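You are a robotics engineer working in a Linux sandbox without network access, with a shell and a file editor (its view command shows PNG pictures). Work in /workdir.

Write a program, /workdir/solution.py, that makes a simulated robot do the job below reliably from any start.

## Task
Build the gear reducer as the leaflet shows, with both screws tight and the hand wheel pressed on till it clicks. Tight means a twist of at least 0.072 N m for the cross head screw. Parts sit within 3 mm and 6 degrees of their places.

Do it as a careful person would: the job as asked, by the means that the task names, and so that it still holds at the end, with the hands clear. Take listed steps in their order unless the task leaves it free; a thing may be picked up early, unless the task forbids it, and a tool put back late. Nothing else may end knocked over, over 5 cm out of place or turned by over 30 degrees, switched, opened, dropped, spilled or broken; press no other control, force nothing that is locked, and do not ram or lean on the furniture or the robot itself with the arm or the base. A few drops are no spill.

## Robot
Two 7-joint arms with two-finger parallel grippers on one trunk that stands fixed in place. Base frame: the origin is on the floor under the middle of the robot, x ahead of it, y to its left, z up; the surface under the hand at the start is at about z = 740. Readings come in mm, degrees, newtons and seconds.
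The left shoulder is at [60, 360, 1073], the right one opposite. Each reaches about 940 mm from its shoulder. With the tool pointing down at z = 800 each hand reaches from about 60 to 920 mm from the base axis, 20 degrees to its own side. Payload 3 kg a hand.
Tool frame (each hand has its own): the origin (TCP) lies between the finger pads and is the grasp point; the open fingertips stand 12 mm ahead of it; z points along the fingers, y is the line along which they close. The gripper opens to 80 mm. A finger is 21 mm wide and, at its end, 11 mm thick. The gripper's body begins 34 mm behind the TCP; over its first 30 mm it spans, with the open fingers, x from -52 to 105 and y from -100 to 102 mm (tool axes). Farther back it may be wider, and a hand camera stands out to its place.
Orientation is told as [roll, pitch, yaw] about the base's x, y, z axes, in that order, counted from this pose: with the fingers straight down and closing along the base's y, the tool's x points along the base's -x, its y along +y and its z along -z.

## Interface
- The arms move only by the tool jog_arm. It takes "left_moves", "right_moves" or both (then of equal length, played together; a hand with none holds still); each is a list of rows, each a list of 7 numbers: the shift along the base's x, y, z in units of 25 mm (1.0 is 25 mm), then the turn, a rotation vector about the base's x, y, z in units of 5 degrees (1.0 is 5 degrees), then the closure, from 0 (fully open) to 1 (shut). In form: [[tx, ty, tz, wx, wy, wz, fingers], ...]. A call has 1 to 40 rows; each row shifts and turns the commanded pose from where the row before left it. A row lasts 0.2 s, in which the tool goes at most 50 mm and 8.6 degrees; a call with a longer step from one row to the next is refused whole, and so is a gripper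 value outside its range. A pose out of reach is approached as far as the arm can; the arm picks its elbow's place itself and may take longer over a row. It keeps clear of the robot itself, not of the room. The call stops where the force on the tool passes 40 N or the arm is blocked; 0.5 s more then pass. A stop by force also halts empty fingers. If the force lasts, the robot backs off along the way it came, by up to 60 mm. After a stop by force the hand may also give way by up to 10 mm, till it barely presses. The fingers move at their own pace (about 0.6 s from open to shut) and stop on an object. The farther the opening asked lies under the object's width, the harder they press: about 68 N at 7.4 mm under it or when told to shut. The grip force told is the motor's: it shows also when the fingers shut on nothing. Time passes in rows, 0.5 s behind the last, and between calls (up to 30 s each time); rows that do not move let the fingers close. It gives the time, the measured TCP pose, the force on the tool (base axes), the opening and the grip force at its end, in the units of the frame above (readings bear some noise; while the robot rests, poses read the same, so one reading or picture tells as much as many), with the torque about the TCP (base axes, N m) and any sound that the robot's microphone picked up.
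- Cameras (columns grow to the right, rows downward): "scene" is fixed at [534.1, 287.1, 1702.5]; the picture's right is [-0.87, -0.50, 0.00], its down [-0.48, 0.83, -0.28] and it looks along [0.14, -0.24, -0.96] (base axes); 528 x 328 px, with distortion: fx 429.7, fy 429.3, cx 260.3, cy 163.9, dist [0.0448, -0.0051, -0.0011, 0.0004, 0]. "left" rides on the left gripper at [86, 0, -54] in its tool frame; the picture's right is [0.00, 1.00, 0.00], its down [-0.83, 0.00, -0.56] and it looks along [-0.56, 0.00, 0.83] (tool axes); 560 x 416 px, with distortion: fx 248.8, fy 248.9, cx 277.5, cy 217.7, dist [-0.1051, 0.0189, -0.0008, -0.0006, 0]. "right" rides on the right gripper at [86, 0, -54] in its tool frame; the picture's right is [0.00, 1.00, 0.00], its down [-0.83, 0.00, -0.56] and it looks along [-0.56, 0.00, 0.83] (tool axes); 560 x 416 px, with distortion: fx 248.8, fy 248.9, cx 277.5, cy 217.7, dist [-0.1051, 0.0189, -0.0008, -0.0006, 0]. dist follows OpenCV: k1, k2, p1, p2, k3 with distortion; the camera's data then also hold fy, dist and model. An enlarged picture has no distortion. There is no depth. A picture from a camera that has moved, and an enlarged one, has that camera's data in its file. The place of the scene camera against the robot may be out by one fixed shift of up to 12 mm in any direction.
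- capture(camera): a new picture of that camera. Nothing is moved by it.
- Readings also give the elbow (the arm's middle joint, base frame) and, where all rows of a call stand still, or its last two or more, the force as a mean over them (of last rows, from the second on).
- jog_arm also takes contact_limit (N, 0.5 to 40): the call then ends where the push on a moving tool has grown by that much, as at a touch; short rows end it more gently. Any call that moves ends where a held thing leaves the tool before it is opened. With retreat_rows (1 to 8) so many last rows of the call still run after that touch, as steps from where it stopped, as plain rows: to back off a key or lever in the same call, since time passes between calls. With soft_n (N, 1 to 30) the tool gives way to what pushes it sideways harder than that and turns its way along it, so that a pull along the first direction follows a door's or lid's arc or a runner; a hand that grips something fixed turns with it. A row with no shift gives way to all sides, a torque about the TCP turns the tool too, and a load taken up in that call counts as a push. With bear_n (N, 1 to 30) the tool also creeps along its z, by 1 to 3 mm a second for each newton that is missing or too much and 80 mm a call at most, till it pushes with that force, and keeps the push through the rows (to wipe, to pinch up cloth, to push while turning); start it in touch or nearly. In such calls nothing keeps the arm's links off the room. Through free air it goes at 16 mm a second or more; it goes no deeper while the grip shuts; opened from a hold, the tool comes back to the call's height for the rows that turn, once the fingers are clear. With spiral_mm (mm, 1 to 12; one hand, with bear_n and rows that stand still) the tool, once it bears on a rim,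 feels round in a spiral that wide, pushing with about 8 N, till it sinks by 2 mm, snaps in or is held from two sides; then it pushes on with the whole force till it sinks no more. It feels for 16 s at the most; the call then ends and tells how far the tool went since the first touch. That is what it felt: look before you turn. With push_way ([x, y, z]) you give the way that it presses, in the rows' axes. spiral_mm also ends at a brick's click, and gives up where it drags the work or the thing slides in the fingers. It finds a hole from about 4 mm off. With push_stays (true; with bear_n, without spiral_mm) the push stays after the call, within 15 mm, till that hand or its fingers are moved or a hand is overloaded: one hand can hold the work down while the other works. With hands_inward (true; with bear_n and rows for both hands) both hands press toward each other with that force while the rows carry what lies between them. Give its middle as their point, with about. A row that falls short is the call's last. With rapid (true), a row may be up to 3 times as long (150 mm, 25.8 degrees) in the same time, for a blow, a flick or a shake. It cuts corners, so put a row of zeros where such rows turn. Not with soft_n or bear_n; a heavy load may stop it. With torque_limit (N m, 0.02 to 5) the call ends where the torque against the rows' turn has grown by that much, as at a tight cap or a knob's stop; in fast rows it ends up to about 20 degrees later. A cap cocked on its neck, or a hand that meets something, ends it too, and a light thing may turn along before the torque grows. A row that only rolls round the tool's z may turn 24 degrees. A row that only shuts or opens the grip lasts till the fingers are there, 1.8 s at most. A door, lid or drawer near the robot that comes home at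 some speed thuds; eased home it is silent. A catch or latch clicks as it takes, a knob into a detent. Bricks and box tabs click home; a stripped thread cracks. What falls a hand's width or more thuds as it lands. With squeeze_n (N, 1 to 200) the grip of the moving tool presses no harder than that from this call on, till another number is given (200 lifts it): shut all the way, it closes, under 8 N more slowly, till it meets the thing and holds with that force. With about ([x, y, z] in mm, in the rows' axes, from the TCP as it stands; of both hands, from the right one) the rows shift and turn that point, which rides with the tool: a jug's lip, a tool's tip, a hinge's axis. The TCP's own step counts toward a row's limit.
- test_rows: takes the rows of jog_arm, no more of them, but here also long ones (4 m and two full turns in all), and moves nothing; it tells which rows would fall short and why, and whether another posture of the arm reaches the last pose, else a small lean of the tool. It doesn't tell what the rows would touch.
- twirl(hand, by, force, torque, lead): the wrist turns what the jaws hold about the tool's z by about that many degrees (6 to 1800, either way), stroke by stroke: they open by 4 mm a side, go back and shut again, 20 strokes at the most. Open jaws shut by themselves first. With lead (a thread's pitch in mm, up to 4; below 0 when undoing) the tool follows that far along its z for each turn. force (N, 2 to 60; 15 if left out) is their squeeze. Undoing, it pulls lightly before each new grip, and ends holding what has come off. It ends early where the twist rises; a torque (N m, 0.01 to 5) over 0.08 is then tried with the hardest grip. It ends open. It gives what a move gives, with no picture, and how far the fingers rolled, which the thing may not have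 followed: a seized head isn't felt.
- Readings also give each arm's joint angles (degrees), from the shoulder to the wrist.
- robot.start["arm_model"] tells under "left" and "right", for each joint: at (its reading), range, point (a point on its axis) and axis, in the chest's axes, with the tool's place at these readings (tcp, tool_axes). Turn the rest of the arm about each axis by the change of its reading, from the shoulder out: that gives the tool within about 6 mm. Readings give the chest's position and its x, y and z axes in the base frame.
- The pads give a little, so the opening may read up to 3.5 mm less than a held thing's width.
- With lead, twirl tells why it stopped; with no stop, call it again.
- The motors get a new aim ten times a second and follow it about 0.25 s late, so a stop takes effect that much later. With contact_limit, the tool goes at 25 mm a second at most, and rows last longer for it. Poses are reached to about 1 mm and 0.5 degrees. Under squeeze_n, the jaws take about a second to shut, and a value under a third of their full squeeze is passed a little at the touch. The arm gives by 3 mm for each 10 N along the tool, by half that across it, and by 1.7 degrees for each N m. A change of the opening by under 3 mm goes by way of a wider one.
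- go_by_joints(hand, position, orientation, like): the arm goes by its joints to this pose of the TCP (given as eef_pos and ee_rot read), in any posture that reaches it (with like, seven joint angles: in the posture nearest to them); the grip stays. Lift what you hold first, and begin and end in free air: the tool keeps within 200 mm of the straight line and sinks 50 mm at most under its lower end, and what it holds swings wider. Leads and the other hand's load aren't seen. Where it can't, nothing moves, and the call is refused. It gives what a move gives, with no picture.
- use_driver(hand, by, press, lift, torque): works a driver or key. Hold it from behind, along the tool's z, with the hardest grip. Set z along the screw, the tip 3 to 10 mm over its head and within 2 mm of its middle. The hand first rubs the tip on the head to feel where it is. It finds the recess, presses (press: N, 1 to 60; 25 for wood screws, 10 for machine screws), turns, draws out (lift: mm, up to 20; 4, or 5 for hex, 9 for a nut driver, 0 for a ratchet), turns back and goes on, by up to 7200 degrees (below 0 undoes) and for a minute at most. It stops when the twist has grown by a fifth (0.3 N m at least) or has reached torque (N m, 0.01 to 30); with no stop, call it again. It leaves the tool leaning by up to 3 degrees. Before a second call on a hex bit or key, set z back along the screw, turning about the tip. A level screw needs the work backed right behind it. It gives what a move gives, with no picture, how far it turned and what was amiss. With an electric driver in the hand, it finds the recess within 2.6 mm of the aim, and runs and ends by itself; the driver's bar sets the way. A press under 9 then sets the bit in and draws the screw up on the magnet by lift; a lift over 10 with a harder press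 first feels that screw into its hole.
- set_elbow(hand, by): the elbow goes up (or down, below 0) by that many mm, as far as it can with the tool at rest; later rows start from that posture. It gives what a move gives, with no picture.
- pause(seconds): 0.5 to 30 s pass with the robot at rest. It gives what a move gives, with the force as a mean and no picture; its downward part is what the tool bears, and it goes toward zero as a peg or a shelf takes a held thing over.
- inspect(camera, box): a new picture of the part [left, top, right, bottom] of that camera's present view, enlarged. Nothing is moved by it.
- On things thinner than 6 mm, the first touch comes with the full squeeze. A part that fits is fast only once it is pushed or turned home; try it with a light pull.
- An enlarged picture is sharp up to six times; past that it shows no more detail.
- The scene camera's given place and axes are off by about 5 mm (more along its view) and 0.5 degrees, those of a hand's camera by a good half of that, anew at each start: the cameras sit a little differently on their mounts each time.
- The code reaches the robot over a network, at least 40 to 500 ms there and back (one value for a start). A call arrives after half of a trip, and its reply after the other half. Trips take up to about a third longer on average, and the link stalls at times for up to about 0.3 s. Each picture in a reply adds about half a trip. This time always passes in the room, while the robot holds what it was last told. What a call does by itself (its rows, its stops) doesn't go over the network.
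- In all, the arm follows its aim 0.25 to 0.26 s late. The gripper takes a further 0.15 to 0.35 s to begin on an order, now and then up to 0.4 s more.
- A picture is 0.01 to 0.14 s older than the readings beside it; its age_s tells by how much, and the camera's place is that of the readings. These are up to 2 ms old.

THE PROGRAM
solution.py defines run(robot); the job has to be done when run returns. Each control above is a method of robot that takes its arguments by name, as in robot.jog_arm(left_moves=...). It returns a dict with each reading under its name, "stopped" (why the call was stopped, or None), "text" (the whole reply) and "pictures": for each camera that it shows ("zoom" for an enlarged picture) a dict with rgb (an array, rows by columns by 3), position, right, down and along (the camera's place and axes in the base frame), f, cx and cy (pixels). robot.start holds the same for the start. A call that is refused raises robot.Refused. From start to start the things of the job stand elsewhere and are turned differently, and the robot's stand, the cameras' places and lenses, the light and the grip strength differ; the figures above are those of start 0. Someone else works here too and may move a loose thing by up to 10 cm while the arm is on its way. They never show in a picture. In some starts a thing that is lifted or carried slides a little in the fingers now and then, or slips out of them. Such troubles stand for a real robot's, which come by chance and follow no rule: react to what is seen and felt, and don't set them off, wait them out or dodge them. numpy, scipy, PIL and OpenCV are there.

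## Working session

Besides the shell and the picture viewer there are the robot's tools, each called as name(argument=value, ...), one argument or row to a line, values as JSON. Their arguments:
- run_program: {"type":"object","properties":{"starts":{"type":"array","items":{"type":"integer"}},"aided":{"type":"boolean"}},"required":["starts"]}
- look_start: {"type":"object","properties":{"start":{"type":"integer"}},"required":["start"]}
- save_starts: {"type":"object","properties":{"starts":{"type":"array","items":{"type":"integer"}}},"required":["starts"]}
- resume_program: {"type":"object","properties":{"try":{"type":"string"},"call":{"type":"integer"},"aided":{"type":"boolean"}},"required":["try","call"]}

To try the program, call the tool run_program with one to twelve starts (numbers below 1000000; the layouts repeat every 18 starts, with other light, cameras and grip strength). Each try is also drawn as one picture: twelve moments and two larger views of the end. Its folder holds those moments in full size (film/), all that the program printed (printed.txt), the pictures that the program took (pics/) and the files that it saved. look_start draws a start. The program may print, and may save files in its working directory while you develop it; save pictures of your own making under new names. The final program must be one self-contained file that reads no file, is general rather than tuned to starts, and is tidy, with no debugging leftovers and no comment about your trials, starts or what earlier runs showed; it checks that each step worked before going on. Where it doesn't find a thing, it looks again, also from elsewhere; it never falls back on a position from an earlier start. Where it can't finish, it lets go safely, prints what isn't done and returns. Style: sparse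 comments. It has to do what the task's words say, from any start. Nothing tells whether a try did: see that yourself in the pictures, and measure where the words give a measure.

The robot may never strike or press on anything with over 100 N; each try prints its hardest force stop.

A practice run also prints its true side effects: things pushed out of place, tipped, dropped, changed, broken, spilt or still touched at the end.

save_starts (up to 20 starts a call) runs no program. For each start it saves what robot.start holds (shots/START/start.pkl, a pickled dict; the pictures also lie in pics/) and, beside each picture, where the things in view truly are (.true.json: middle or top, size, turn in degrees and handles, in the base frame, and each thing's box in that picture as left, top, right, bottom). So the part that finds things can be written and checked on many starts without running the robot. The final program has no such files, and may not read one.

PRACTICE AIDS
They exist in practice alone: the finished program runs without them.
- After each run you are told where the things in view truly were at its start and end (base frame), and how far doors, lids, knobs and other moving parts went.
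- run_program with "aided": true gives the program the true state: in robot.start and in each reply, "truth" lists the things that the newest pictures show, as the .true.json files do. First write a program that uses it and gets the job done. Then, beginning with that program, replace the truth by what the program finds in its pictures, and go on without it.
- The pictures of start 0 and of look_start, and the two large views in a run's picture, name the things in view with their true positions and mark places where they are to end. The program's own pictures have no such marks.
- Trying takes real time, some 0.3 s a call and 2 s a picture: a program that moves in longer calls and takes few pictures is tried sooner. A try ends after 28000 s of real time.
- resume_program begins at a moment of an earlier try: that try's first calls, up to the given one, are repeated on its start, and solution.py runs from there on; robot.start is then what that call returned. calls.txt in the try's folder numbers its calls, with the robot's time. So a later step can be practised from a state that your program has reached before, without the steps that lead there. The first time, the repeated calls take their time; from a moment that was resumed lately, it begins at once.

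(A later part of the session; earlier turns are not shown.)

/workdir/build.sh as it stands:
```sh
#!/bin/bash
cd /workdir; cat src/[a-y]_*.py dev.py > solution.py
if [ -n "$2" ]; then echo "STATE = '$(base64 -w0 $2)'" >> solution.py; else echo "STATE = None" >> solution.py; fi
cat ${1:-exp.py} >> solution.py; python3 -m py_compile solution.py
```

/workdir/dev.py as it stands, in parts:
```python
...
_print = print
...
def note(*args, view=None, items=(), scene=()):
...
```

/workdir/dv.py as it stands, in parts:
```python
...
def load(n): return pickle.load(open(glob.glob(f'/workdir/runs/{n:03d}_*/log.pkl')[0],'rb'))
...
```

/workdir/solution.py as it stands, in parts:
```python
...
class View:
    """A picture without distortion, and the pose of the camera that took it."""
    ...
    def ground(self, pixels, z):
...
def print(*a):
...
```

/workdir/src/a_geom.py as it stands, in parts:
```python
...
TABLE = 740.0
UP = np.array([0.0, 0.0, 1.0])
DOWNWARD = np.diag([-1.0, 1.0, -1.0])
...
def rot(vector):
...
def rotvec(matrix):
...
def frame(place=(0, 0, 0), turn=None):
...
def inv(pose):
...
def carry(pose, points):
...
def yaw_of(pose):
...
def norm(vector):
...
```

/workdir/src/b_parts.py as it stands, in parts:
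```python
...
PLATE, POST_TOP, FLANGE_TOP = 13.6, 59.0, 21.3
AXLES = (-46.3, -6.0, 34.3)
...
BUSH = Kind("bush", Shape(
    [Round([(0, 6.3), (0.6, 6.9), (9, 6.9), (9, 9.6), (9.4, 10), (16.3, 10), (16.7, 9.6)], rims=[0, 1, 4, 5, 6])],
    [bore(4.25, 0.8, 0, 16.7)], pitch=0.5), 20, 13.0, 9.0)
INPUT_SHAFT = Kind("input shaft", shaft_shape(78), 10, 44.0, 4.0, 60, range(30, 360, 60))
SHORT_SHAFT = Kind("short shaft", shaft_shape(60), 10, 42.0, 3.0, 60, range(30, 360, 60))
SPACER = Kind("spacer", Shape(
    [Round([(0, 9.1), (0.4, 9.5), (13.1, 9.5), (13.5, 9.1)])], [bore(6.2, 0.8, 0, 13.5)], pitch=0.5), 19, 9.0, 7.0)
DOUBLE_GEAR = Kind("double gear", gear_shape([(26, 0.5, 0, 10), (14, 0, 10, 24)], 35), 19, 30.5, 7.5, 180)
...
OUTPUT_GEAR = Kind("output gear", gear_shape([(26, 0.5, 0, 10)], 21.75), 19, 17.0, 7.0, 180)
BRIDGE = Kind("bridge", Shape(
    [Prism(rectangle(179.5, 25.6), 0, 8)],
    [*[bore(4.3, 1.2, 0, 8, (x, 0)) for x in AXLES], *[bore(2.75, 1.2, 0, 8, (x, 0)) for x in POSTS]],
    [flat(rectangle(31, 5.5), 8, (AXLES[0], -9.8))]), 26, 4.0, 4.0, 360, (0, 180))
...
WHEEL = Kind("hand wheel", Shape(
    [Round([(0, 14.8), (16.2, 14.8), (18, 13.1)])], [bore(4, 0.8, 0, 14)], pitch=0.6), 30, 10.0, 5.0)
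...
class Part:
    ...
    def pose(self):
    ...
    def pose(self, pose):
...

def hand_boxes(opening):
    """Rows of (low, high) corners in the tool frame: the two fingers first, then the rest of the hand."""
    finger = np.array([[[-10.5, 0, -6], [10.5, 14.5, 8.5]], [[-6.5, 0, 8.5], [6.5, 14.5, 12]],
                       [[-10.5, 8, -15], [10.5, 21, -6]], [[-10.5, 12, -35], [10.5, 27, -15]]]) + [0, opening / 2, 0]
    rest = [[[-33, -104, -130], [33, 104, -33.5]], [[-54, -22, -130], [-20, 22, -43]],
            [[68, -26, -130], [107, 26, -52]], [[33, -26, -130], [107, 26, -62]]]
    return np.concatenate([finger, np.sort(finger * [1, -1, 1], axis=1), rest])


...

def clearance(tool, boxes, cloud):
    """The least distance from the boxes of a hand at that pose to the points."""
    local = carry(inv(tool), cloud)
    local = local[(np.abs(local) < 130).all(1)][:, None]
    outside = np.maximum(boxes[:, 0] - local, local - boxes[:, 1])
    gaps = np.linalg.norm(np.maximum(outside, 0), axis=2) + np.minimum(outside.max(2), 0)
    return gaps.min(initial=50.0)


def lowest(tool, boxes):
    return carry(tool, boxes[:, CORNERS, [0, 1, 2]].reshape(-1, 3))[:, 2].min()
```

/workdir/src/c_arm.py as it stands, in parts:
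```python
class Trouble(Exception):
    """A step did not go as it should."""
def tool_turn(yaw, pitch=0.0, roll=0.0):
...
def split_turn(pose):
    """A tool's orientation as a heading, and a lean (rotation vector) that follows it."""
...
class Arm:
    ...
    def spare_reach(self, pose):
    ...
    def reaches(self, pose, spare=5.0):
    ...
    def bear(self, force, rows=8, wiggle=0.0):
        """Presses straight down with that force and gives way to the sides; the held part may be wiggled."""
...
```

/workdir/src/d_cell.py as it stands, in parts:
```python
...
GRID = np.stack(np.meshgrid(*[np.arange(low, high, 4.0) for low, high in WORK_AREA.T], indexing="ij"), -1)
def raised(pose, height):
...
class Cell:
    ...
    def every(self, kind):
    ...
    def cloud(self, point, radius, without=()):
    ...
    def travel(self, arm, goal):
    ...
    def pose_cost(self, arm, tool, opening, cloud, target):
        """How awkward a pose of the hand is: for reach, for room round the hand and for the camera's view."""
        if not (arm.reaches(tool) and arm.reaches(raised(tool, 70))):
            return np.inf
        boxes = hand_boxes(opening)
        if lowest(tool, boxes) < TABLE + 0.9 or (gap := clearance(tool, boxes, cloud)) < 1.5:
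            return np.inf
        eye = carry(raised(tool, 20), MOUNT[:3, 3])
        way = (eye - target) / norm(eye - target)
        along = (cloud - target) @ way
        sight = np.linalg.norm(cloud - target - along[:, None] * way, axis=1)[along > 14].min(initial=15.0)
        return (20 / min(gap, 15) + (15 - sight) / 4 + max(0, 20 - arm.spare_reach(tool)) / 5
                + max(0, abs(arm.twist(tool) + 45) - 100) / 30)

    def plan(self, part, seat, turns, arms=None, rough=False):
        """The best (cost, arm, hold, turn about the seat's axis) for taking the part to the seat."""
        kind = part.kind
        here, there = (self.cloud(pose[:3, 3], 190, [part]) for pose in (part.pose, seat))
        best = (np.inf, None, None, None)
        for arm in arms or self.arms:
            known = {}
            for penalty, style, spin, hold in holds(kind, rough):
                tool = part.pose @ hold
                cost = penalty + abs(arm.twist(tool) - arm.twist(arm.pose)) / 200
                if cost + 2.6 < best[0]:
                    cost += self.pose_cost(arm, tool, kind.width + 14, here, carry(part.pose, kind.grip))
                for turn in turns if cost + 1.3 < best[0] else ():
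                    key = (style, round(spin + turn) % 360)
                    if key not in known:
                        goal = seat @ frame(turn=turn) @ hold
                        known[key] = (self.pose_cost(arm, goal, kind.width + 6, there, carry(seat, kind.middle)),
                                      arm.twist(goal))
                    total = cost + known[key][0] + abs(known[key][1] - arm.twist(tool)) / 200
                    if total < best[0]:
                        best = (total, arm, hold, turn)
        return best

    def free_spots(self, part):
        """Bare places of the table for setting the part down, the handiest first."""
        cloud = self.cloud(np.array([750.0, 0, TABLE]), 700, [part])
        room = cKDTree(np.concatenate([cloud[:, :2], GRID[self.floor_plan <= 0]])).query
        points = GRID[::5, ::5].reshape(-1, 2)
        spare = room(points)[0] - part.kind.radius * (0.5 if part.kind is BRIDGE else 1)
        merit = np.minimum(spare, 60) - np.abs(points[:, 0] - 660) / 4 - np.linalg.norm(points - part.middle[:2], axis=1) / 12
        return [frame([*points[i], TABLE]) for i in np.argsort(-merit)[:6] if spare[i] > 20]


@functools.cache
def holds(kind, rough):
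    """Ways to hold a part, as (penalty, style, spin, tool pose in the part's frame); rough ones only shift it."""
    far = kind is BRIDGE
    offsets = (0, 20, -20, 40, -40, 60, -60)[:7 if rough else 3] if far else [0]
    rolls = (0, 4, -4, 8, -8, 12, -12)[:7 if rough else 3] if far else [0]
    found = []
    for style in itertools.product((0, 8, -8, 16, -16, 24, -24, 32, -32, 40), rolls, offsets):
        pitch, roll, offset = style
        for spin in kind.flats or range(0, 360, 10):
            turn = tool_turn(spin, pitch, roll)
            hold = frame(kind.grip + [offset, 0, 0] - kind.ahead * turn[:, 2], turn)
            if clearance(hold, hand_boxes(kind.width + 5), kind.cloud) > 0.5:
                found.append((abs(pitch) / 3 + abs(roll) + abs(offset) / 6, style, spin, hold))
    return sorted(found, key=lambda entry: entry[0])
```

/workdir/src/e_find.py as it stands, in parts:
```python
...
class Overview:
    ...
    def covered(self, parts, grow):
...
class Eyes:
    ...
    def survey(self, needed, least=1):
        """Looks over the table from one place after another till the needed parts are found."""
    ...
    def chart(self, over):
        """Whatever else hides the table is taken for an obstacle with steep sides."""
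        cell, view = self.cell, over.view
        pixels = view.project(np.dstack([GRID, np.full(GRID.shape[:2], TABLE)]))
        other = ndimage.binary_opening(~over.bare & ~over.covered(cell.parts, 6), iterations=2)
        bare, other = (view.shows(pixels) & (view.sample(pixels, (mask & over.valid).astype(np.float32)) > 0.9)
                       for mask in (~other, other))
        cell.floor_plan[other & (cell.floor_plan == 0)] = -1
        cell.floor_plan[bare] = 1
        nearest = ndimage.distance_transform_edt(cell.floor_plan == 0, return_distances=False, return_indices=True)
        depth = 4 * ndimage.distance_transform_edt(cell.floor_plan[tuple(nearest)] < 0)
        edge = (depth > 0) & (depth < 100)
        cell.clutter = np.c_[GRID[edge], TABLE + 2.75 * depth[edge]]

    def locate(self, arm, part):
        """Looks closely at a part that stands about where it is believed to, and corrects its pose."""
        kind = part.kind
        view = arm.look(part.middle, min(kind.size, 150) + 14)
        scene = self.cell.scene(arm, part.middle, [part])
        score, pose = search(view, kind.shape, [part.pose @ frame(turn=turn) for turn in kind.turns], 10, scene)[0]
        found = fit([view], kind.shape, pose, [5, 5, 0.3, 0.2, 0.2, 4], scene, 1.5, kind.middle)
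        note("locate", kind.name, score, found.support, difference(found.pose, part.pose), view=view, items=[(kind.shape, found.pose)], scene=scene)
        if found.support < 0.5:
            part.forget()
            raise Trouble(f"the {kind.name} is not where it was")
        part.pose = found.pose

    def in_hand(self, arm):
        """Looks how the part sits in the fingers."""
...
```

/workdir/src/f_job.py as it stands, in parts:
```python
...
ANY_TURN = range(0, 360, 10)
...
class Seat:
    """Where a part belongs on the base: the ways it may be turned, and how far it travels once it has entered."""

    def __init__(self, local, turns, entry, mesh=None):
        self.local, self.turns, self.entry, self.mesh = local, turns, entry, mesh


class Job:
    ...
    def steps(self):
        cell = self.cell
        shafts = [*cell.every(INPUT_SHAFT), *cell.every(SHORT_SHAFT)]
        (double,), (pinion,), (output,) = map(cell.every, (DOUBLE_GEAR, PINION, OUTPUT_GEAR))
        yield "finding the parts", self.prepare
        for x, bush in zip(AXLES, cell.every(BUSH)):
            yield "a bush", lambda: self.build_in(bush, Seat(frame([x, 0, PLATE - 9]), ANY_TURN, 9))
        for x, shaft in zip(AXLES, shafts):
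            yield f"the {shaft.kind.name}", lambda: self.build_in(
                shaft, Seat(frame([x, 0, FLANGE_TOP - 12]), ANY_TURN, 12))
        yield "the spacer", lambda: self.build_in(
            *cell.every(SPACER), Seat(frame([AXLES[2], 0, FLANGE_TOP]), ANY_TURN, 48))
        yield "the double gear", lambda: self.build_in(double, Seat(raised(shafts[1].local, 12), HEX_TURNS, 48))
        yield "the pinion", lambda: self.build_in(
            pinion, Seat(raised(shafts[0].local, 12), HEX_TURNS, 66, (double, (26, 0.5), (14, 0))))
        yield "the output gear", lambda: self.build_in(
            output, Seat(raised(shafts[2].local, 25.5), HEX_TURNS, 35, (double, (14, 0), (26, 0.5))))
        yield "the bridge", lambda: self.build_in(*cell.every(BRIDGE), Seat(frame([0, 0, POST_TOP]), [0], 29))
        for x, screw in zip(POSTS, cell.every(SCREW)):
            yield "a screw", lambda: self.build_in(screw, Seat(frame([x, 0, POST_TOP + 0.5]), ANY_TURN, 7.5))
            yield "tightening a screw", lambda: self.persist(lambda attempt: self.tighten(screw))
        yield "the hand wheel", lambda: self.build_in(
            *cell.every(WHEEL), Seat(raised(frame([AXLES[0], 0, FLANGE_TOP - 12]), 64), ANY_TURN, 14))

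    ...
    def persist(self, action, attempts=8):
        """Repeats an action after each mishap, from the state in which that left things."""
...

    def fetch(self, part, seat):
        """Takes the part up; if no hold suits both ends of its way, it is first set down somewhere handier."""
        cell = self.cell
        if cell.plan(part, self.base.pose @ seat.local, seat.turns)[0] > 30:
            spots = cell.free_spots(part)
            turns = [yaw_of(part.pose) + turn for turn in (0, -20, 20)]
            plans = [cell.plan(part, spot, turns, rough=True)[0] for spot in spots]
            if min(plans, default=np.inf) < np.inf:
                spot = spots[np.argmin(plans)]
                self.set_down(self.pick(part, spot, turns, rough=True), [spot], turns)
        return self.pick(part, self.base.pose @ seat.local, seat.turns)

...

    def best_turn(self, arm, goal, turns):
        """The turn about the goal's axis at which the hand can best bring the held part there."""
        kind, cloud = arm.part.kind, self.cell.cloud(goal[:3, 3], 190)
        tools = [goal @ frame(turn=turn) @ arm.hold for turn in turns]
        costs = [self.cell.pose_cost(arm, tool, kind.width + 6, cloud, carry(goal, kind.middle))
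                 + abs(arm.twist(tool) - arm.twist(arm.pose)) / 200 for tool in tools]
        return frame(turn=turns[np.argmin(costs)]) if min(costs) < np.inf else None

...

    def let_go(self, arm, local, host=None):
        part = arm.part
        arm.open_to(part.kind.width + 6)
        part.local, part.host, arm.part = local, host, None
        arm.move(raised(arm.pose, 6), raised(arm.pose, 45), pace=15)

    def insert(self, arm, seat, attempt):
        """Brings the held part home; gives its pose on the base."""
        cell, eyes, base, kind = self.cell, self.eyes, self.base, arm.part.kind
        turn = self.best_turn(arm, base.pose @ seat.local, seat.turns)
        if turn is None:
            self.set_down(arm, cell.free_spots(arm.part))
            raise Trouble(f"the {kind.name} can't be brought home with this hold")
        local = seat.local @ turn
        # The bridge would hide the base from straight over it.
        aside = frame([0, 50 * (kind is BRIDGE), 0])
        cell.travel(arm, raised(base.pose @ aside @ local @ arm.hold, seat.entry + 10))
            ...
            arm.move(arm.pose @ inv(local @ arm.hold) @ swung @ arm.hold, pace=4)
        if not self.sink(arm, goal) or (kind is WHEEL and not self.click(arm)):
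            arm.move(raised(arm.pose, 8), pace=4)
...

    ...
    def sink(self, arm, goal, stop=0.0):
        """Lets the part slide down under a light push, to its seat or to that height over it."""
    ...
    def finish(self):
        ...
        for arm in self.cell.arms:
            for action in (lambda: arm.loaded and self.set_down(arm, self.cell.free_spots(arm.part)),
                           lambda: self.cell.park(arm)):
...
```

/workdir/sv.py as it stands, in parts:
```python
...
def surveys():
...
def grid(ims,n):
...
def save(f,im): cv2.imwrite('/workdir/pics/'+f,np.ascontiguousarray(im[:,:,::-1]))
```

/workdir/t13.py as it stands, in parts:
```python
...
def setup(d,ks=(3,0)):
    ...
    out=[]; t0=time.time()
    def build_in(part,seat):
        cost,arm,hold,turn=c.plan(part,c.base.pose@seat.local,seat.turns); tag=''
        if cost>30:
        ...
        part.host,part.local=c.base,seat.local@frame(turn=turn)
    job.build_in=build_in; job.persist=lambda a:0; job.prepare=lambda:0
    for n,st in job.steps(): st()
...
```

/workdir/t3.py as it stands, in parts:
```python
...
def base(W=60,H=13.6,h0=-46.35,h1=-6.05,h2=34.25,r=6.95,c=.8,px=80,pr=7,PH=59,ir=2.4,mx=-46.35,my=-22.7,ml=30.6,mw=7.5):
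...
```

View /workdir/pics/s.png

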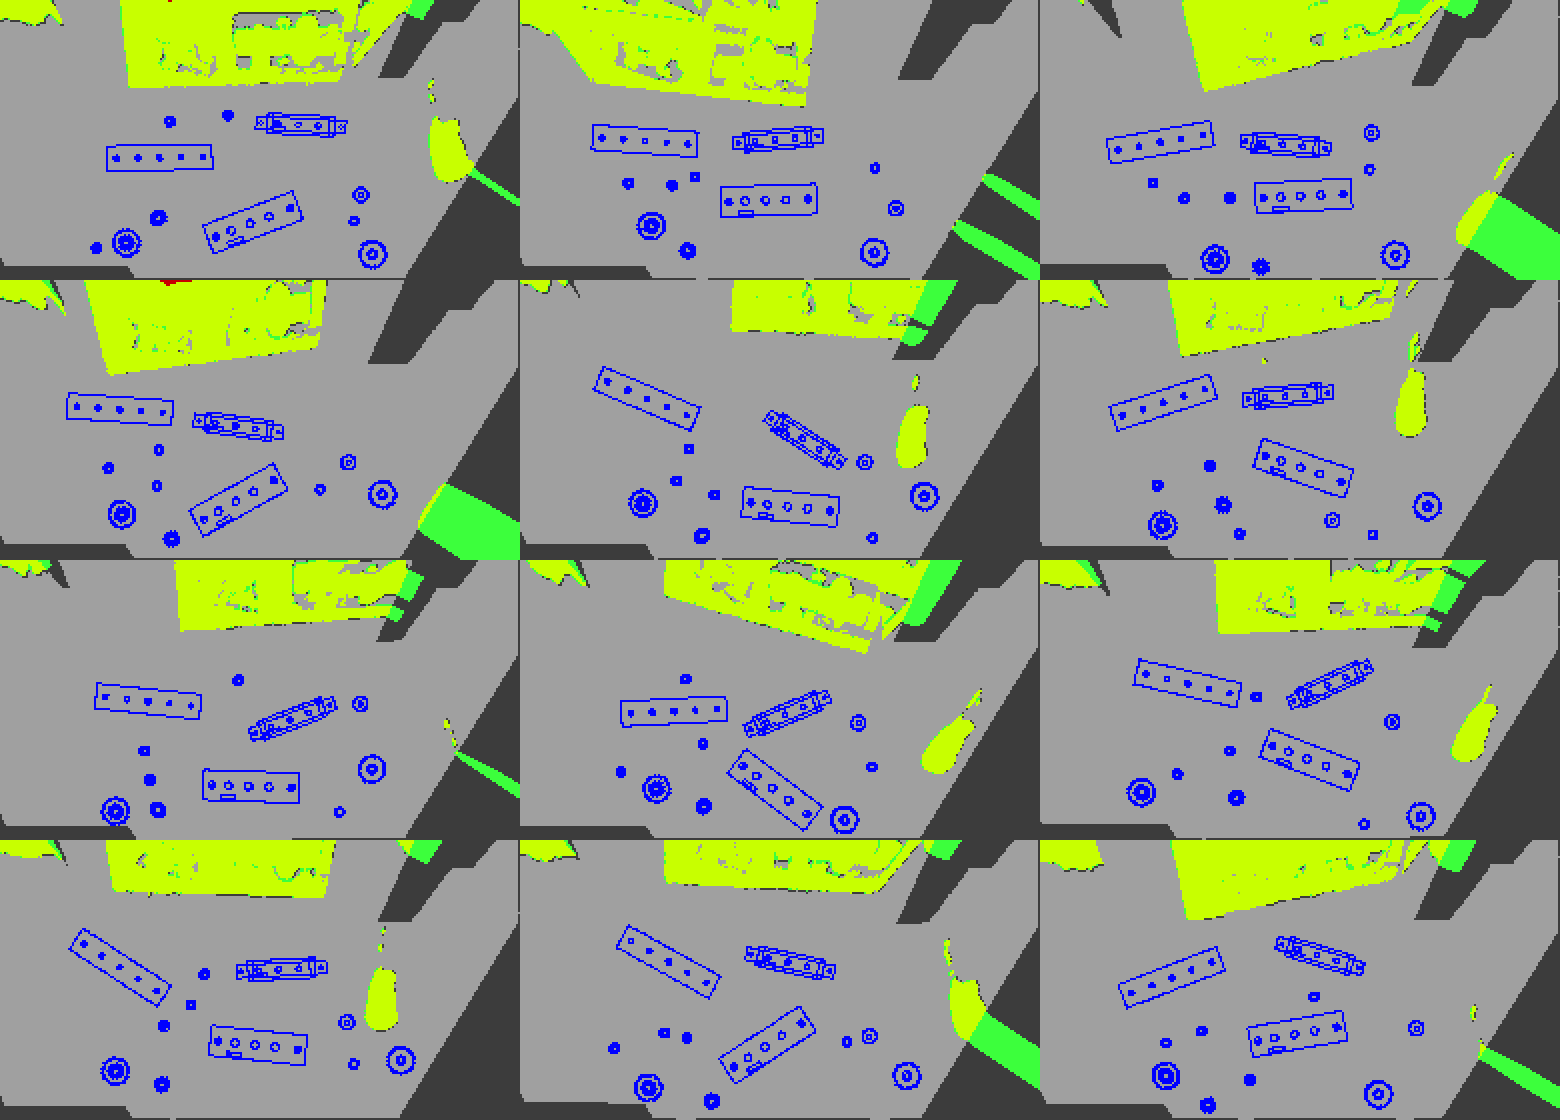

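```bash
cd /workdir && python3 - <<'E'
p='/workdir/src/b_parts.py'; s=open(p).read()
a=s.index('def clearance('); b=s.index('def lowest(')
s=s[:a]+'''def clearance(tool, boxes, cloud):
    """The least distance from the boxes of a hand at that pose to the points, up to 15 mm."""
    local, least = (cloud - tool[:3, 3]) @ tool[:3, :3], 15.0
    for some in (boxes[:8], boxes[8:]):
        near = local[((local > some[:, 0].min(0) - least) & (local < some[:, 1].max(0) + least)).all(1)][:, None]
        outside = np.maximum(some[:, 0] - near, near - some[:, 1])
        least = (np.linalg.norm(np.maximum(outside, 0), axis=2) + np.minimum(outside.max(2), 0)).min(initial=least)
    return least


'''+s[b:]
s=s.replace('def hand_boxes(opening):','@functools.lru_cache\ndef hand_boxes(opening):')
open(p,'w').write(s)

p='/workdir/src/d_cell.py'; s=open(p).read()
a=s.index('@functools.cache')
s=s[:a]+'''@functools.cache
def holds(kind, rough):
    """Ways to hold a part, as (penalty, style, spin, tool pose in the part's frame); rough ones only shift it."""
    pitches = (0, 8, -8, 16, -16, 24, -24, 32, -32, 40, 48)
    rolls, offsets, depths = (0, 6, -6, 12, -12) if rough else [0], [0], [kind.ahead]
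    if kind is BRIDGE:
        rolls = range(-24, 25, 3) if rough else [0]
        offsets = range(-72, 73, 18) if rough else (0, 18, -18)
        depths = (4, 7.5) if rough else (4, 9)
    found = []
    for style in itertools.product(pitches, rolls, offsets, depths):
        pitch, roll, offset, ahead = style
        penalty = abs(pitch) / 3 + abs(roll) / 1.5 + abs(offset) / 8 + (ahead - kind.ahead) / 3
        turns = [tool_turn(spin, pitch, roll) for spin in kind.flats or range(0, 360, 10)]
        tools = [frame(kind.grip + [offset, 0, 0] - ahead * turn[:, 2], turn) for turn in turns]
        if clearance(tools[0], hand_boxes(kind.width + 5), kind.cloud) > 0.5:
            found += [(penalty, style, spin, tool) for spin, tool in zip(kind.flats or range(0, 360, 10), tools)]
    return sorted(found, key=lambda entry: entry[0])
'''
a=s.index('    def plan(self'); b=s.index('    def free_spots')
s=s[:a]+'''    def plan(self, part, seat=None, turns=(), arms=None):
        """The best (cost, arm, hold) for taking the part to the seat; with no seat, just for lifting it."""
        kind = part.kind
        here = self.cloud(part.middle, 200, [part])
        there = None if seat is None else self.cloud(seat[:3, 3], 200, [part])

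        @functools.cache
        def arrival(arm, style, spin):
            goal = seat @ frame(turn=spin) @ upright[style]
            return self.pose_cost(arm, goal, kind.width + 6, there, carry(seat, kind.middle)), arm.twist(goal)

        best, upright = (np.inf, None, None), {}
        for (cost, style, spin, hold), arm in itertools.product(holds(kind, seat is None), arms or self.arms):
            if cost + 2.6 > best[0]:
                break
            tool = part.pose @ hold
            cost += self.pose_cost(arm, tool, kind.width + 12, here, carry(part.pose, kind.grip))
            if cost < best[0]:
                twist = arm.twist(tool)
                upright.setdefault(style, frame(turn=-spin) @ hold)
                ends = [arrival(arm, style, round(spin + turn) % 360) for turn in turns] or [(1.3, twist)]
                cost += abs(twist - arm.twist(arm.pose)) / 200 + min(c + abs(t - twist) / 200 for c, t in ends)
                best = min(best, (cost, arm, hold), key=lambda entry: entry[0])
        return best

'''+s[b:]
s=s.replace('''        if not (arm.reaches(tool) and arm.reaches(raised(tool, 70))):
            return np.inf
        boxes = hand_boxes(opening)
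        if lowest(tool, boxes) < TABLE + 0.9 or (gap := clearance(tool, boxes, cloud)) < 1.5:
            return np.inf
''','''        boxes = hand_boxes(opening)
        if not arm.reaches(tool) or lowest(tool, boxes) < TABLE + 0.9:
            return np.inf
        gap = clearance(tool, boxes, cloud)
        if gap < 1.5 or not arm.reaches(raised(tool, 70)) or clearance(raised(tool, 12), boxes, cloud) < 1.5:
            return np.inf
''')
s=s.replace("20 / min(gap, 15)","20 / gap")
open(p,'w').write(s)

p='/workdir/src/e_find.py'; s=open(p).read()
s=s.replace('''        other = ndimage.binary_opening(~over.bare & ~over.covered(cell.parts, 6), iterations=2)
''','''        islands, _ = ndimage.label(ndimage.binary_opening(over.bare & over.valid, iterations=2))
        table = (np.bincount(islands.ravel()) > 2500)[islands] & (islands > 0)
        other = ndimage.binary_opening(~table & ~over.covered(cell.parts, 6), iterations=2)
''')
open(p,'w').write(s)
E
python3 - <<'E'
p='/workdir/t13.py'; s=open(p).read()
a=s.index('        cost,arm,hold,turn=c.plan'); b=s.index('    job.build_in=')
s=s[:a]+'''        cost,arm,hold=c.plan(part,c.base.pose@seat.local,seat.turns); tag=''
        if cost>25:
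            spots=c.free_spots(part); tag=f'(direct {cost:.0f}; relay {spots[0][:2,3] if spots else None})'
            cost,arm,hold=c.plan(part)
        if arm is None: out.append(f'{part.kind.name} NONE')
        elif cost>20 or tag or part.kind is BRIDGE: out.append(f'{part.kind.name} {cost:.0f} {arm.name[0]} rp {Rotation.from_matrix(hold[:3,:3]@DOWNWARD).as_euler("xyz",degrees=True)[:2].round()} at {hold[:3,3].round()} gap {clearance(part.pose@hold,hand_boxes(part.kind.width+12),c.cloud(part.middle,200,[part])):.1f} spare {arm.spare_reach(part.pose@hold):.0f} {tag}')
        part.host,part.local=c.base,seat.local
'''+s[b:]
open(p,'w').write(s)
E
./build.sh exp0.py; time python3 t13.py
```

```text
110 2 11s bridge 24 r rp [-15.   0.] at [36. -2. 11.] gap 4.8 spare 9 (direct inf; relay [660. 260.])
111 3 9s bridge 33 l rp [  0. -24.] at [-75.   0.  11.] gap 1.6 spare 32 (direct inf; relay [660. 260.])
112 4 8s bridge 20 l rp [ -3. -16.] at [-38.   0.  11.] gap 6.8 spare 6 (direct inf; relay [660. 240.])
113 5 9s bridge 13 l rp [0. 0.] at [-18.   0.  13.] gap 12.0 spare 8 
114 6 9s bridge 8 r rp [0. 0.] at [18.  0. 13.] gap 12.0 spare 17 
115 7 7s bridge NONE; screw 7 l rp [ 0. -8.] at [-0. -1. 21.] gap 11.6 spare 16 (direct inf; relay [660. 280.]); screw 14 l rp [  0. -16.] at [-2. -1. 21.] gap 2.8 spare 17 (direct inf; relay [660. 220.])
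116 8 8s bridge 9 r rp [0. 0.] at [ 0.  0. 13.] gap 12.0 spare 7 
117 9 9s bridge 12 l rp [ 0. -8.] at [-1.  0. 13.] gap 11.1 spare 15 
118 10 11s bridge 23 l rp [  3. -24.] at [-39.  -0.  11.] gap 5.8 spare 10 (direct inf; relay [660. 220.]); screw 20 l rp [0. 0.] at [ 0.  0. 22.] gap 2.5 spare 8 
120 12 9s bridge 27 l rp [ 12. -16.] at [-38.  -2.  11.] gap 4.6 spare 10 (direct inf; relay [660. 260.])
122 14 9s bridge 36 l rp [21.  0.] at [-36.  -3.  11.] gap 1.8 spare 5 (direct inf; relay [660. 260.])
124 16 7s spacer NONE; bridge 36 r rp [-12. -24.] at [39. -2. 11.] gap 1.9 spare 10 (direct inf; relay [660. 240.]); screw 12 l rp [ 0. -8.] at [-1. -1. 21.] gap 2.7 spare 19 (direct inf; relay [660. 220.])
real	2m6.916s
user	2m12.583s
sys	0m1.628s
```

```bash
cd /workdir && cat > t14.py <<'E'
from t13 import *
def show(c,part):
    cost,arm,hold=c.plan(part)
    if arm is None: return 'NONE'
    return f'{cost:.0f} {arm.name[0]} rp {Rotation.from_matrix(hold[:3,:3]@DOWNWARD).as_euler("xyz",degrees=True)[:2].round()} at {hold[0,3]:.0f} gap {clearance(part.pose@hold,hand_boxes(part.kind.width+12),c.cloud(part.middle,200,[part])):.1f} sp {arm.spare_reach(part.pose@hold):.0f}'
for s,d in surveys():
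    if s%18 in (5,6,8,9): continue
    job=setup(d); c=job.cell; b=c.every(BRIDGE)[0]
    loc=carry(inv(b.pose),c.clutter); m=(abs(loc[:,0])<40)
    o=[show(c,b)]
    if s%18==16: o.append('spacer '+show(c,c.every(SPACER)[0]))
    for x,p in zip(AXLES,c.every(BUSH)): p.host,p.local=c.base,frame([x,0,PLATE-9])
    for x,p in zip(AXLES,c.every(INPUT_SHAFT)+c.every(SHORT_SHAFT)): p.host,p.local=c.base,frame([x,0,FLANGE_TOP-12])
    o.append(show(c,b))
    M._print(s%18,'leaflet',np.abs(loc[m,1]).min().round(),'base',carry(inv(c.base.pose),b.middle)[:2].round(),' | '.join(o),[sp[:2,3] for sp in c.free_spots(b)][:2])
E
python3 t14.py
```

```text
2 leaflet 74.0 base [160. 148.] 24 r rp [-15.   0.] at 36 gap 4.8 sp 9 | 24 r rp [-15.   0.] at 36 gap 4.8 sp 9 [array([680., 420.]), array([680., 440.])]
3 leaflet 66.0 base [ 23. 121.] 17 l rp [15.  0.] at 0 gap 4.8 sp 19 | 23 l rp [9. 0.] at -36 gap 1.9 sp 19 [array([680., 440.]), array([680., 460.])]
4 leaflet 141.0 base [-31. 104.] 13 l rp [6. 0.] at 18 gap 8.3 sp 11 | 20 l rp [ -3. -16.] at -38 gap 6.8 sp 6 [array([680., 300.]), array([680., 320.])]
7 leaflet 74.0 base [-77. 127.] 32 l rp [ 18. -16.] at -2 gap 2.1 sp 8 | NONE [array([680., 440.]), array([680., 460.])]
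10 leaflet 105.0 base [-17. 155.] 22 l rp [  3. -24.] at -39 gap 7.3 sp 10 | 22 l rp [  0. -32.] at -40 gap 7.2 sp 16 [array([720., 260.]), array([720., 240.])]
12 leaflet 143.0 base [ 31. 156.] 27 l rp [ 12. -16.] at -38 gap 4.6 sp 10 | 27 l rp [ 12. -16.] at -38 gap 4.6 sp 10 [array([680., 460.]), array([680., 480.])]
14 leaflet 144.0 base [128. 112.] 33 l rp [21.  0.] at -36 gap 2.3 sp 5 | 33 l rp [21.  0.] at -36 gap 2.3 sp 5 [array([680., 420.]), array([680., 440.])]
16 leaflet 120.0 base [ 71. 146.] 36 r rp [-12. -24.] at 39 gap 1.9 sp 10 | spacer 6 l rp [-0. -8.] at 0 gap 11.4 sp 18 | 36 r rp [-12. -24.] at 39 gap 1.9 sp 10 [array([680., 460.]), array([680., 480.])]
```

```bash
cd /workdir && cat > t15.py <<'E'
from sv import *
S=dict(surveys())
import pickle
d=pickle.load(open('shots/8/start.pkl','rb')); d7=pickle.load(open('shots/7/start.pkl','rb'));d3=pickle.load(open('shots/3/start.pkl','rb'))
save('s.png',grid([cv2.resize(x['pictures']['scene']['rgb'],None,fx=1.5,fy=1.5,interpolation=cv2.INTER_CUBIC) for x in (d,d3)],2))
E
python3 t15.py
```

```text
(no output)
```

View /workdir/pics/s.png

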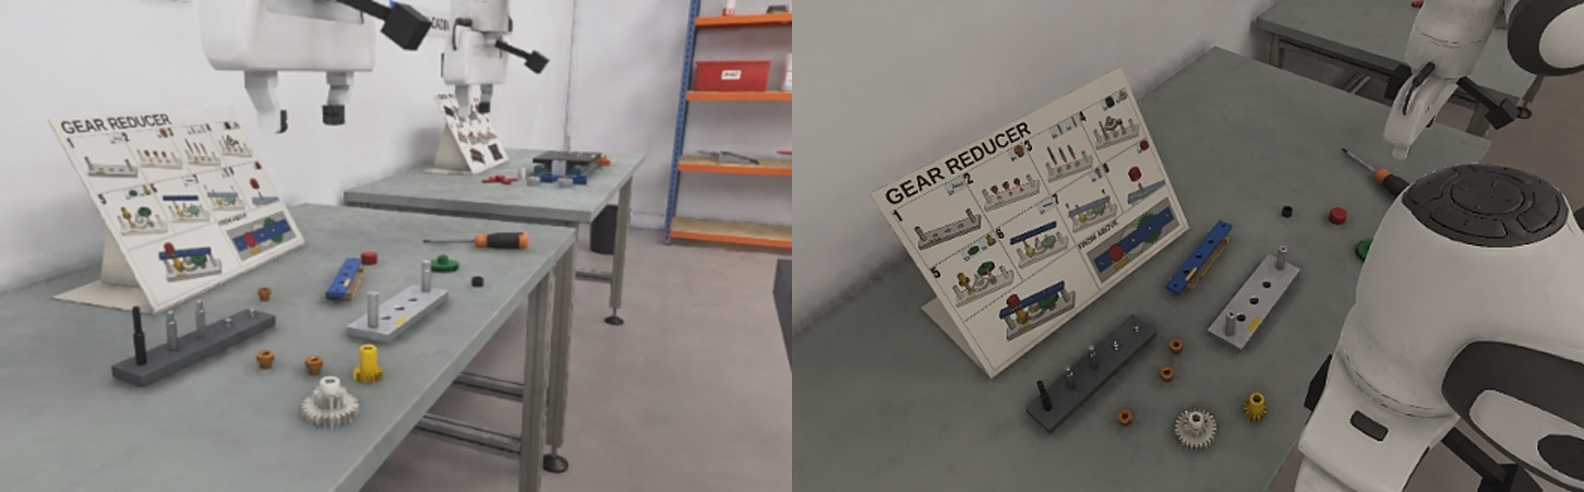

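```bash
cd /workdir && cat > t15.py <<'E'
from sv import *
from solution import *
for s,pts in ((8,[(155,310),(318,237),(51,120),(232,107)]),(3,[(992-792,377),(1190-792,228),(871-792,193),(1122-792,68)])):
    p=pickle.load(open(f'shots/{s}/start.pkl','rb'))['pictures']['scene']; v=View(p)
    K=np.array([[p['f'],0,p['cx']],[0,p['fy'],p['cy']],[0,0,1]])
    q=cv2.undistortPoints(((np.array(pts,float)+.5)/1.5-.5)[:,None],K,np.array(p['dist']),P=K)[:,0]
    a,b=v.ground(q[:2],740); e=(b-a)/norm(b-a)
    for c,t in zip((a,b),q[2:]):
        d=v.ground(t,0)-v.eye; T=v.eye+d*((c-v.eye)@e)/(d@e); M=T-c
        _=__builtins__.print(s,c,T,'lean',np.degrees(np.arctan2(norm(M[:2]),M[2])),'w',norm(b-a))
E
python3 t15.py
```

```text
8 [964.02 170.75 740.  ] [1116.29  177.35 1000.71] lean 30.310524107377386 w 471.6444276841787
8 [ 984.43 -300.45  740.  ] [1178.74 -292.04  999.14] lean 36.88891550555158 w 471.6444276841787
3 [921.85 416.45 740.  ] [1074.81  398.96  995.52] lean 31.071074246252117 w 417.1033587277122
3 [874.46   2.05 740.  ] [1024.31  -15.09  995.53] lean 30.551445179580703 w 417.1033587277122
```

```bash
cd /workdir && python3 - <<'E'
p='/workdir/src/e_find.py'; s=open(p).read()
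a=s.index('        depth = 4 * ndimage'); b=s.index('    def locate(')
s=s[:a]+'''        blocked = cell.floor_plan[tuple(nearest)] < 0
        labels, _ = ndimage.label(blocked)
        wide = (np.bincount(labels.ravel()) > 1500)[labels]
        depth = np.where(wide, *(ndimage.distance_transform_edt(blocked, (4, aside)) for aside in (24, 4)))
        edge = blocked & (depth < 130)
        cell.clutter = np.c_[GRID[edge], TABLE + 2 + 1.8 * depth[edge]]

'''+s[b:]
s=s.replace('"""Whatever else hides the table is taken for an obstacle with steep sides."""','"""Whatever else hides the table is an obstacle; a wide one, like the leaflet, only slopes in front."""')
open(p,'w').write(s)

p='/workdir/src/d_cell.py'; s=open(p).read()
s=s.replace('''    def plan(self, part, seat=None, turns=(), arms=None):''','''    def plan(self, part, seat=None, turns=(), arms=None, extra=np.zeros((0, 3))):''')
s=s.replace('''        here = self.cloud(part.middle, 200, [part])
''','''        here = np.concatenate([self.cloud(part.middle, 200, [part]), extra])
''')
open(p,'w').write(s)

p='/workdir/src/f_job.py'; s=open(p).read()
s=s.replace('''        yield "finding the parts", self.prepare
''','''        yield "finding the parts", self.prepare
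        for part in (*cell.every(SPACER), double, pinion, output, *cell.every(BRIDGE), *cell.every(WHEEL)):
            yield f"making room for the {part.kind.name}", lambda: self.persist(lambda attempt: self.make_room(part))
''')
a=s.index('    def fetch('); b=s.index('        tool = part.pose @ hold\n        note("pick"')
s=s[:a]+'''    def make_room(self, part):
        """Shifts the part now if the gear train, once it stands, would bar the hand from it."""
        cell = self.cell
        if not (part.known and self.base.known):
            self.eyes.survey([part, self.base])
        train = [(INPUT_SHAFT, 0, 0), (SHORT_SHAFT, 1, 0), (SHORT_SHAFT, 2, 0), (DOUBLE_GEAR, 1, 12), (OUTPUT_GEAR, 2, 25)]
        extra = np.concatenate([carry(self.base.pose @ frame([AXLES[axle], 0, FLANGE_TOP - 12 + z]), kind.cloud)
                                for kind, axle, z in train])
        later = cell.plan(part, extra=extra)[0]
        if later > 15 and later > cell.plan(part)[0] + 5:
            self.shift(part)

    def shift(self, part):
        arm = next((arm for arm in self.cell.arms if arm.part is part), None) or self.pick(part)
        self.set_down(arm)

    def fetch(self, part, seat):
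        """Takes the part up; if no hold suits both ends of its way, it is first set down somewhere handier."""
        if self.cell.plan(part, raised(self.base.pose @ seat.local, seat.drop), seat.turns)[0] > 25:
            self.shift(part)
        return self.pick(part, raised(self.base.pose @ seat.local, seat.drop), seat.turns)

    def pick(self, part, goal=None, turns=()):
        cell, kind = self.cell, part.kind
        arm = None
        for closely in (True, False):
            cost, arm, hold = cell.plan(part, goal, turns, arm and [arm])
            if arm is None:
                raise Trouble(f"there is no way to take the {kind.name} to its place")
            arm.closure = 1 - (kind.width + 12) / 80
            cell.travel(arm, raised(part.pose @ hold, 45))
            if closely:
                self.eyes.locate(arm, part)
'''+s[b:]
a=s.index('    def best_turn('); b=s.index('    def let_go(')
s=s[:a]+'''    def best_of(self, arm, goals):
        """Which of these poses the hand can best bring the held part to, and at what cost."""
        kind, cloud = arm.part.kind, self.cell.cloud(goals[0][:3, 3], 200)
        costs = [self.cell.pose_cost(arm, goal @ arm.hold, kind.width + 6, cloud, carry(goal, kind.middle))
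                 + abs(arm.twist(goal @ arm.hold) - arm.twist(arm.pose)) / 200 for goal in goals]
        return np.argmin(costs), min(costs)

    def set_down(self, arm):
        """Stands the held part on a free place of the table, as upright as the hold allows."""
        kind = arm.part.kind
        self.eyes.in_hand(arm)
        turns = [yaw_of(self.base.pose) + turn for turn in (0, -15, 15)] if kind is BRIDGE else ANY_TURN
        lean = rotvec(rot([0, 0, -yaw_of(arm.hold @ DOWNWARD4)]) @ arm.hold[:3, :3] @ DOWNWARD)
        righting = arm.hold[:3, :3] @ DOWNWARD @ rot(-lean) @ rot(lean)
        for share, spot in itertools.product(np.linspace(0, 1, 6), self.cell.free_spots(arm.part)):
            tilt = rot(-share * split_turn(arm.hold)[1])
            low = (kind.cloud @ tilt.T)[:, 2].min()
            goals = [spot @ frame(turn=turn) @ frame(-low * UP, tilt) for turn in turns]
            index, cost = self.best_of(arm, goals)
            if cost < 25:
                note("set down", share, cost, spot[:3, 3])
                self.cell.travel(arm, raised(goals[index] @ arm.hold, 6))
                for _ in range(4):
                    if arm.bear(3) > 1.5:
                        break
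                landed = arm.pose @ inv(arm.hold)
                return self.let_go(arm, frame([*landed[:2, 3], TABLE], yaw_of(landed)))
        raise Trouble(f"there is no room to set the {kind.name} down")

'''.replace('''        lean = rotvec(rot([0, 0, -yaw_of(arm.hold @ DOWNWARD4)]) @ arm.hold[:3, :3] @ DOWNWARD)
        righting = arm.hold[:3, :3] @ DOWNWARD @ rot(-lean) @ rot(lean)
''','')+s[b:]
s=s.replace('''        turn = self.best_turn(arm, base.pose @ seat.local, seat.turns)
        if turn is None:
            self.set_down(arm, cell.free_spots(arm.part))
            raise Trouble(f"the {kind.name} can't be brought home with this hold")
        local = seat.local @ turn
''','''        choices = [seat.local @ frame(turn=turn) for turn in seat.turns]
        index, cost = self.best_of(arm, [raised(base.pose @ local, seat.drop) for local in choices])
        if cost == np.inf:
            self.set_down(arm)
            raise Trouble(f"the {kind.name} can't be brought home with this hold")
        local = choices[index]
''')
s=s.replace('''        if not self.sink(arm, goal) or''','''        if not self.sink(arm, raised(goal, seat.drop)) or''')
s=s.replace('''self.set_down(arm, self.cell.free_spots(arm.part))''','self.set_down(arm)')
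s=s.replace('''    """Where a part belongs on the base: the ways it may be turned, and how far it travels once it has entered."""

    def __init__(self, local, turns, entry, mesh=None):
        self.local, self.turns, self.entry, self.mesh = local, turns, entry, mesh
''','''    """Where a part belongs on the base, the ways it may be turned, how far it travels once it has entered,
    the gear that it has to mesh with, and how much of the way it may slide by itself."""

    def __init__(self, local, turns, entry, mesh=None, drop=0.0):
        self.local, self.turns, self.entry, self.mesh, self.drop = local, turns, entry, mesh, drop
''')
s=s.replace('Seat(frame([x, 0, POST_TOP + 0.5]), ANY_TURN, 7.5))','Seat(frame([x, 0, POST_TOP - 1]), ANY_TURN, 9, drop=4))')
s=s.replace('Seat(frame([AXLES[2], 0, FLANGE_TOP]), ANY_TURN, 48))','Seat(frame([AXLES[2], 0, FLANGE_TOP]), ANY_TURN, 48, drop=3))')
open(p,'w').write(s)
p='/workdir/t13.py'; s=open(p).read()
s=s.replace("c.plan(part,c.base.pose@seat.local,seat.turns)","c.plan(part,raised(c.base.pose@seat.local,seat.drop),seat.turns)")
s=s.replace("job.persist=lambda a:0;","job.persist=lambda a:a(0); job.tighten=lambda s:0; job.shift=shift;")
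s=s.replace("    def build_in(","""    def shift(part):
        cost,arm,hold=c.plan(part); sp=c.free_spots(part)[0]
        out.append(f'EARLY {part.kind.name} {cost:.0f} {arm.name[0]} rp {Rotation.from_matrix(hold[:3,:3]@DOWNWARD).as_euler("xyz",degrees=True)[:2].round()} at {hold[0,3]:.0f} to {sp[:2,3]}')
        part.local=sp@frame(turn=yaw_of(c.base.pose))
    def build_in(""")
open(p,'w').write(s)
E
./build.sh exp0.py; time python3 t13.py
```

```text
110 2 12s bridge 24 r rp [-15.   0.] at [36. -2. 11.] gap 4.8 spare 9 (direct inf; relay [660. 260.])
111 3 9s bridge 18 l rp [ 3. -8.] at [-19.  -0.  11.] gap 3.4 spare 6 (direct 31; relay [660. 260.])
112 4 10s EARLY bridge 13 l rp [6. 0.] at 18 to [680. 480.]; bridge 7 l rp [0. 0.] at [ 0.  0. 13.] gap 15.0 spare 164 
113 5 8s bridge 13 l rp [0. 0.] at [-18.   0.  13.] gap 12.0 spare 8 
114 6 8s bridge 8 r rp [0. 0.] at [18.  0. 13.] gap 12.0 spare 17 
115 7 9s EARLY bridge 32 l rp [ 18. -16.] at -2 to [680. 440.]; bridge 7 l rp [0. 0.] at [ 0.  0. 13.] gap 15.0 spare 170 
116 8 7s bridge 9 r rp [0. 0.] at [ 0.  0. 13.] gap 12.0 spare 7 
117 9 9s bridge 12 l rp [ 0. -8.] at [-1.  0. 13.] gap 11.1 spare 15 
118 10 10s bridge 23 l rp [  3. -24.] at [-39.  -0.  11.] gap 5.8 spare 10 (direct inf; relay [660. 220.])
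120 12 10s bridge 27 l rp [ 12. -16.] at [-38.  -2.  11.] gap 4.6 spare 10 (direct inf; relay [660. 260.])
122 14 10s bridge 36 l rp [21.  0.] at [-36.  -3.  11.] gap 1.8 spare 5 (direct inf; relay [660. 260.])
124 16 11s EARLY spacer 6 l rp [-0. -8.] at 0 to [620. -20.]; bridge 36 r rp [-12. -24.] at [39. -2. 11.] gap 1.9 spare 10 (direct inf; relay [660. 240.])
real	2m14.802s
user	2m17.605s
sys	0m1.794s
```

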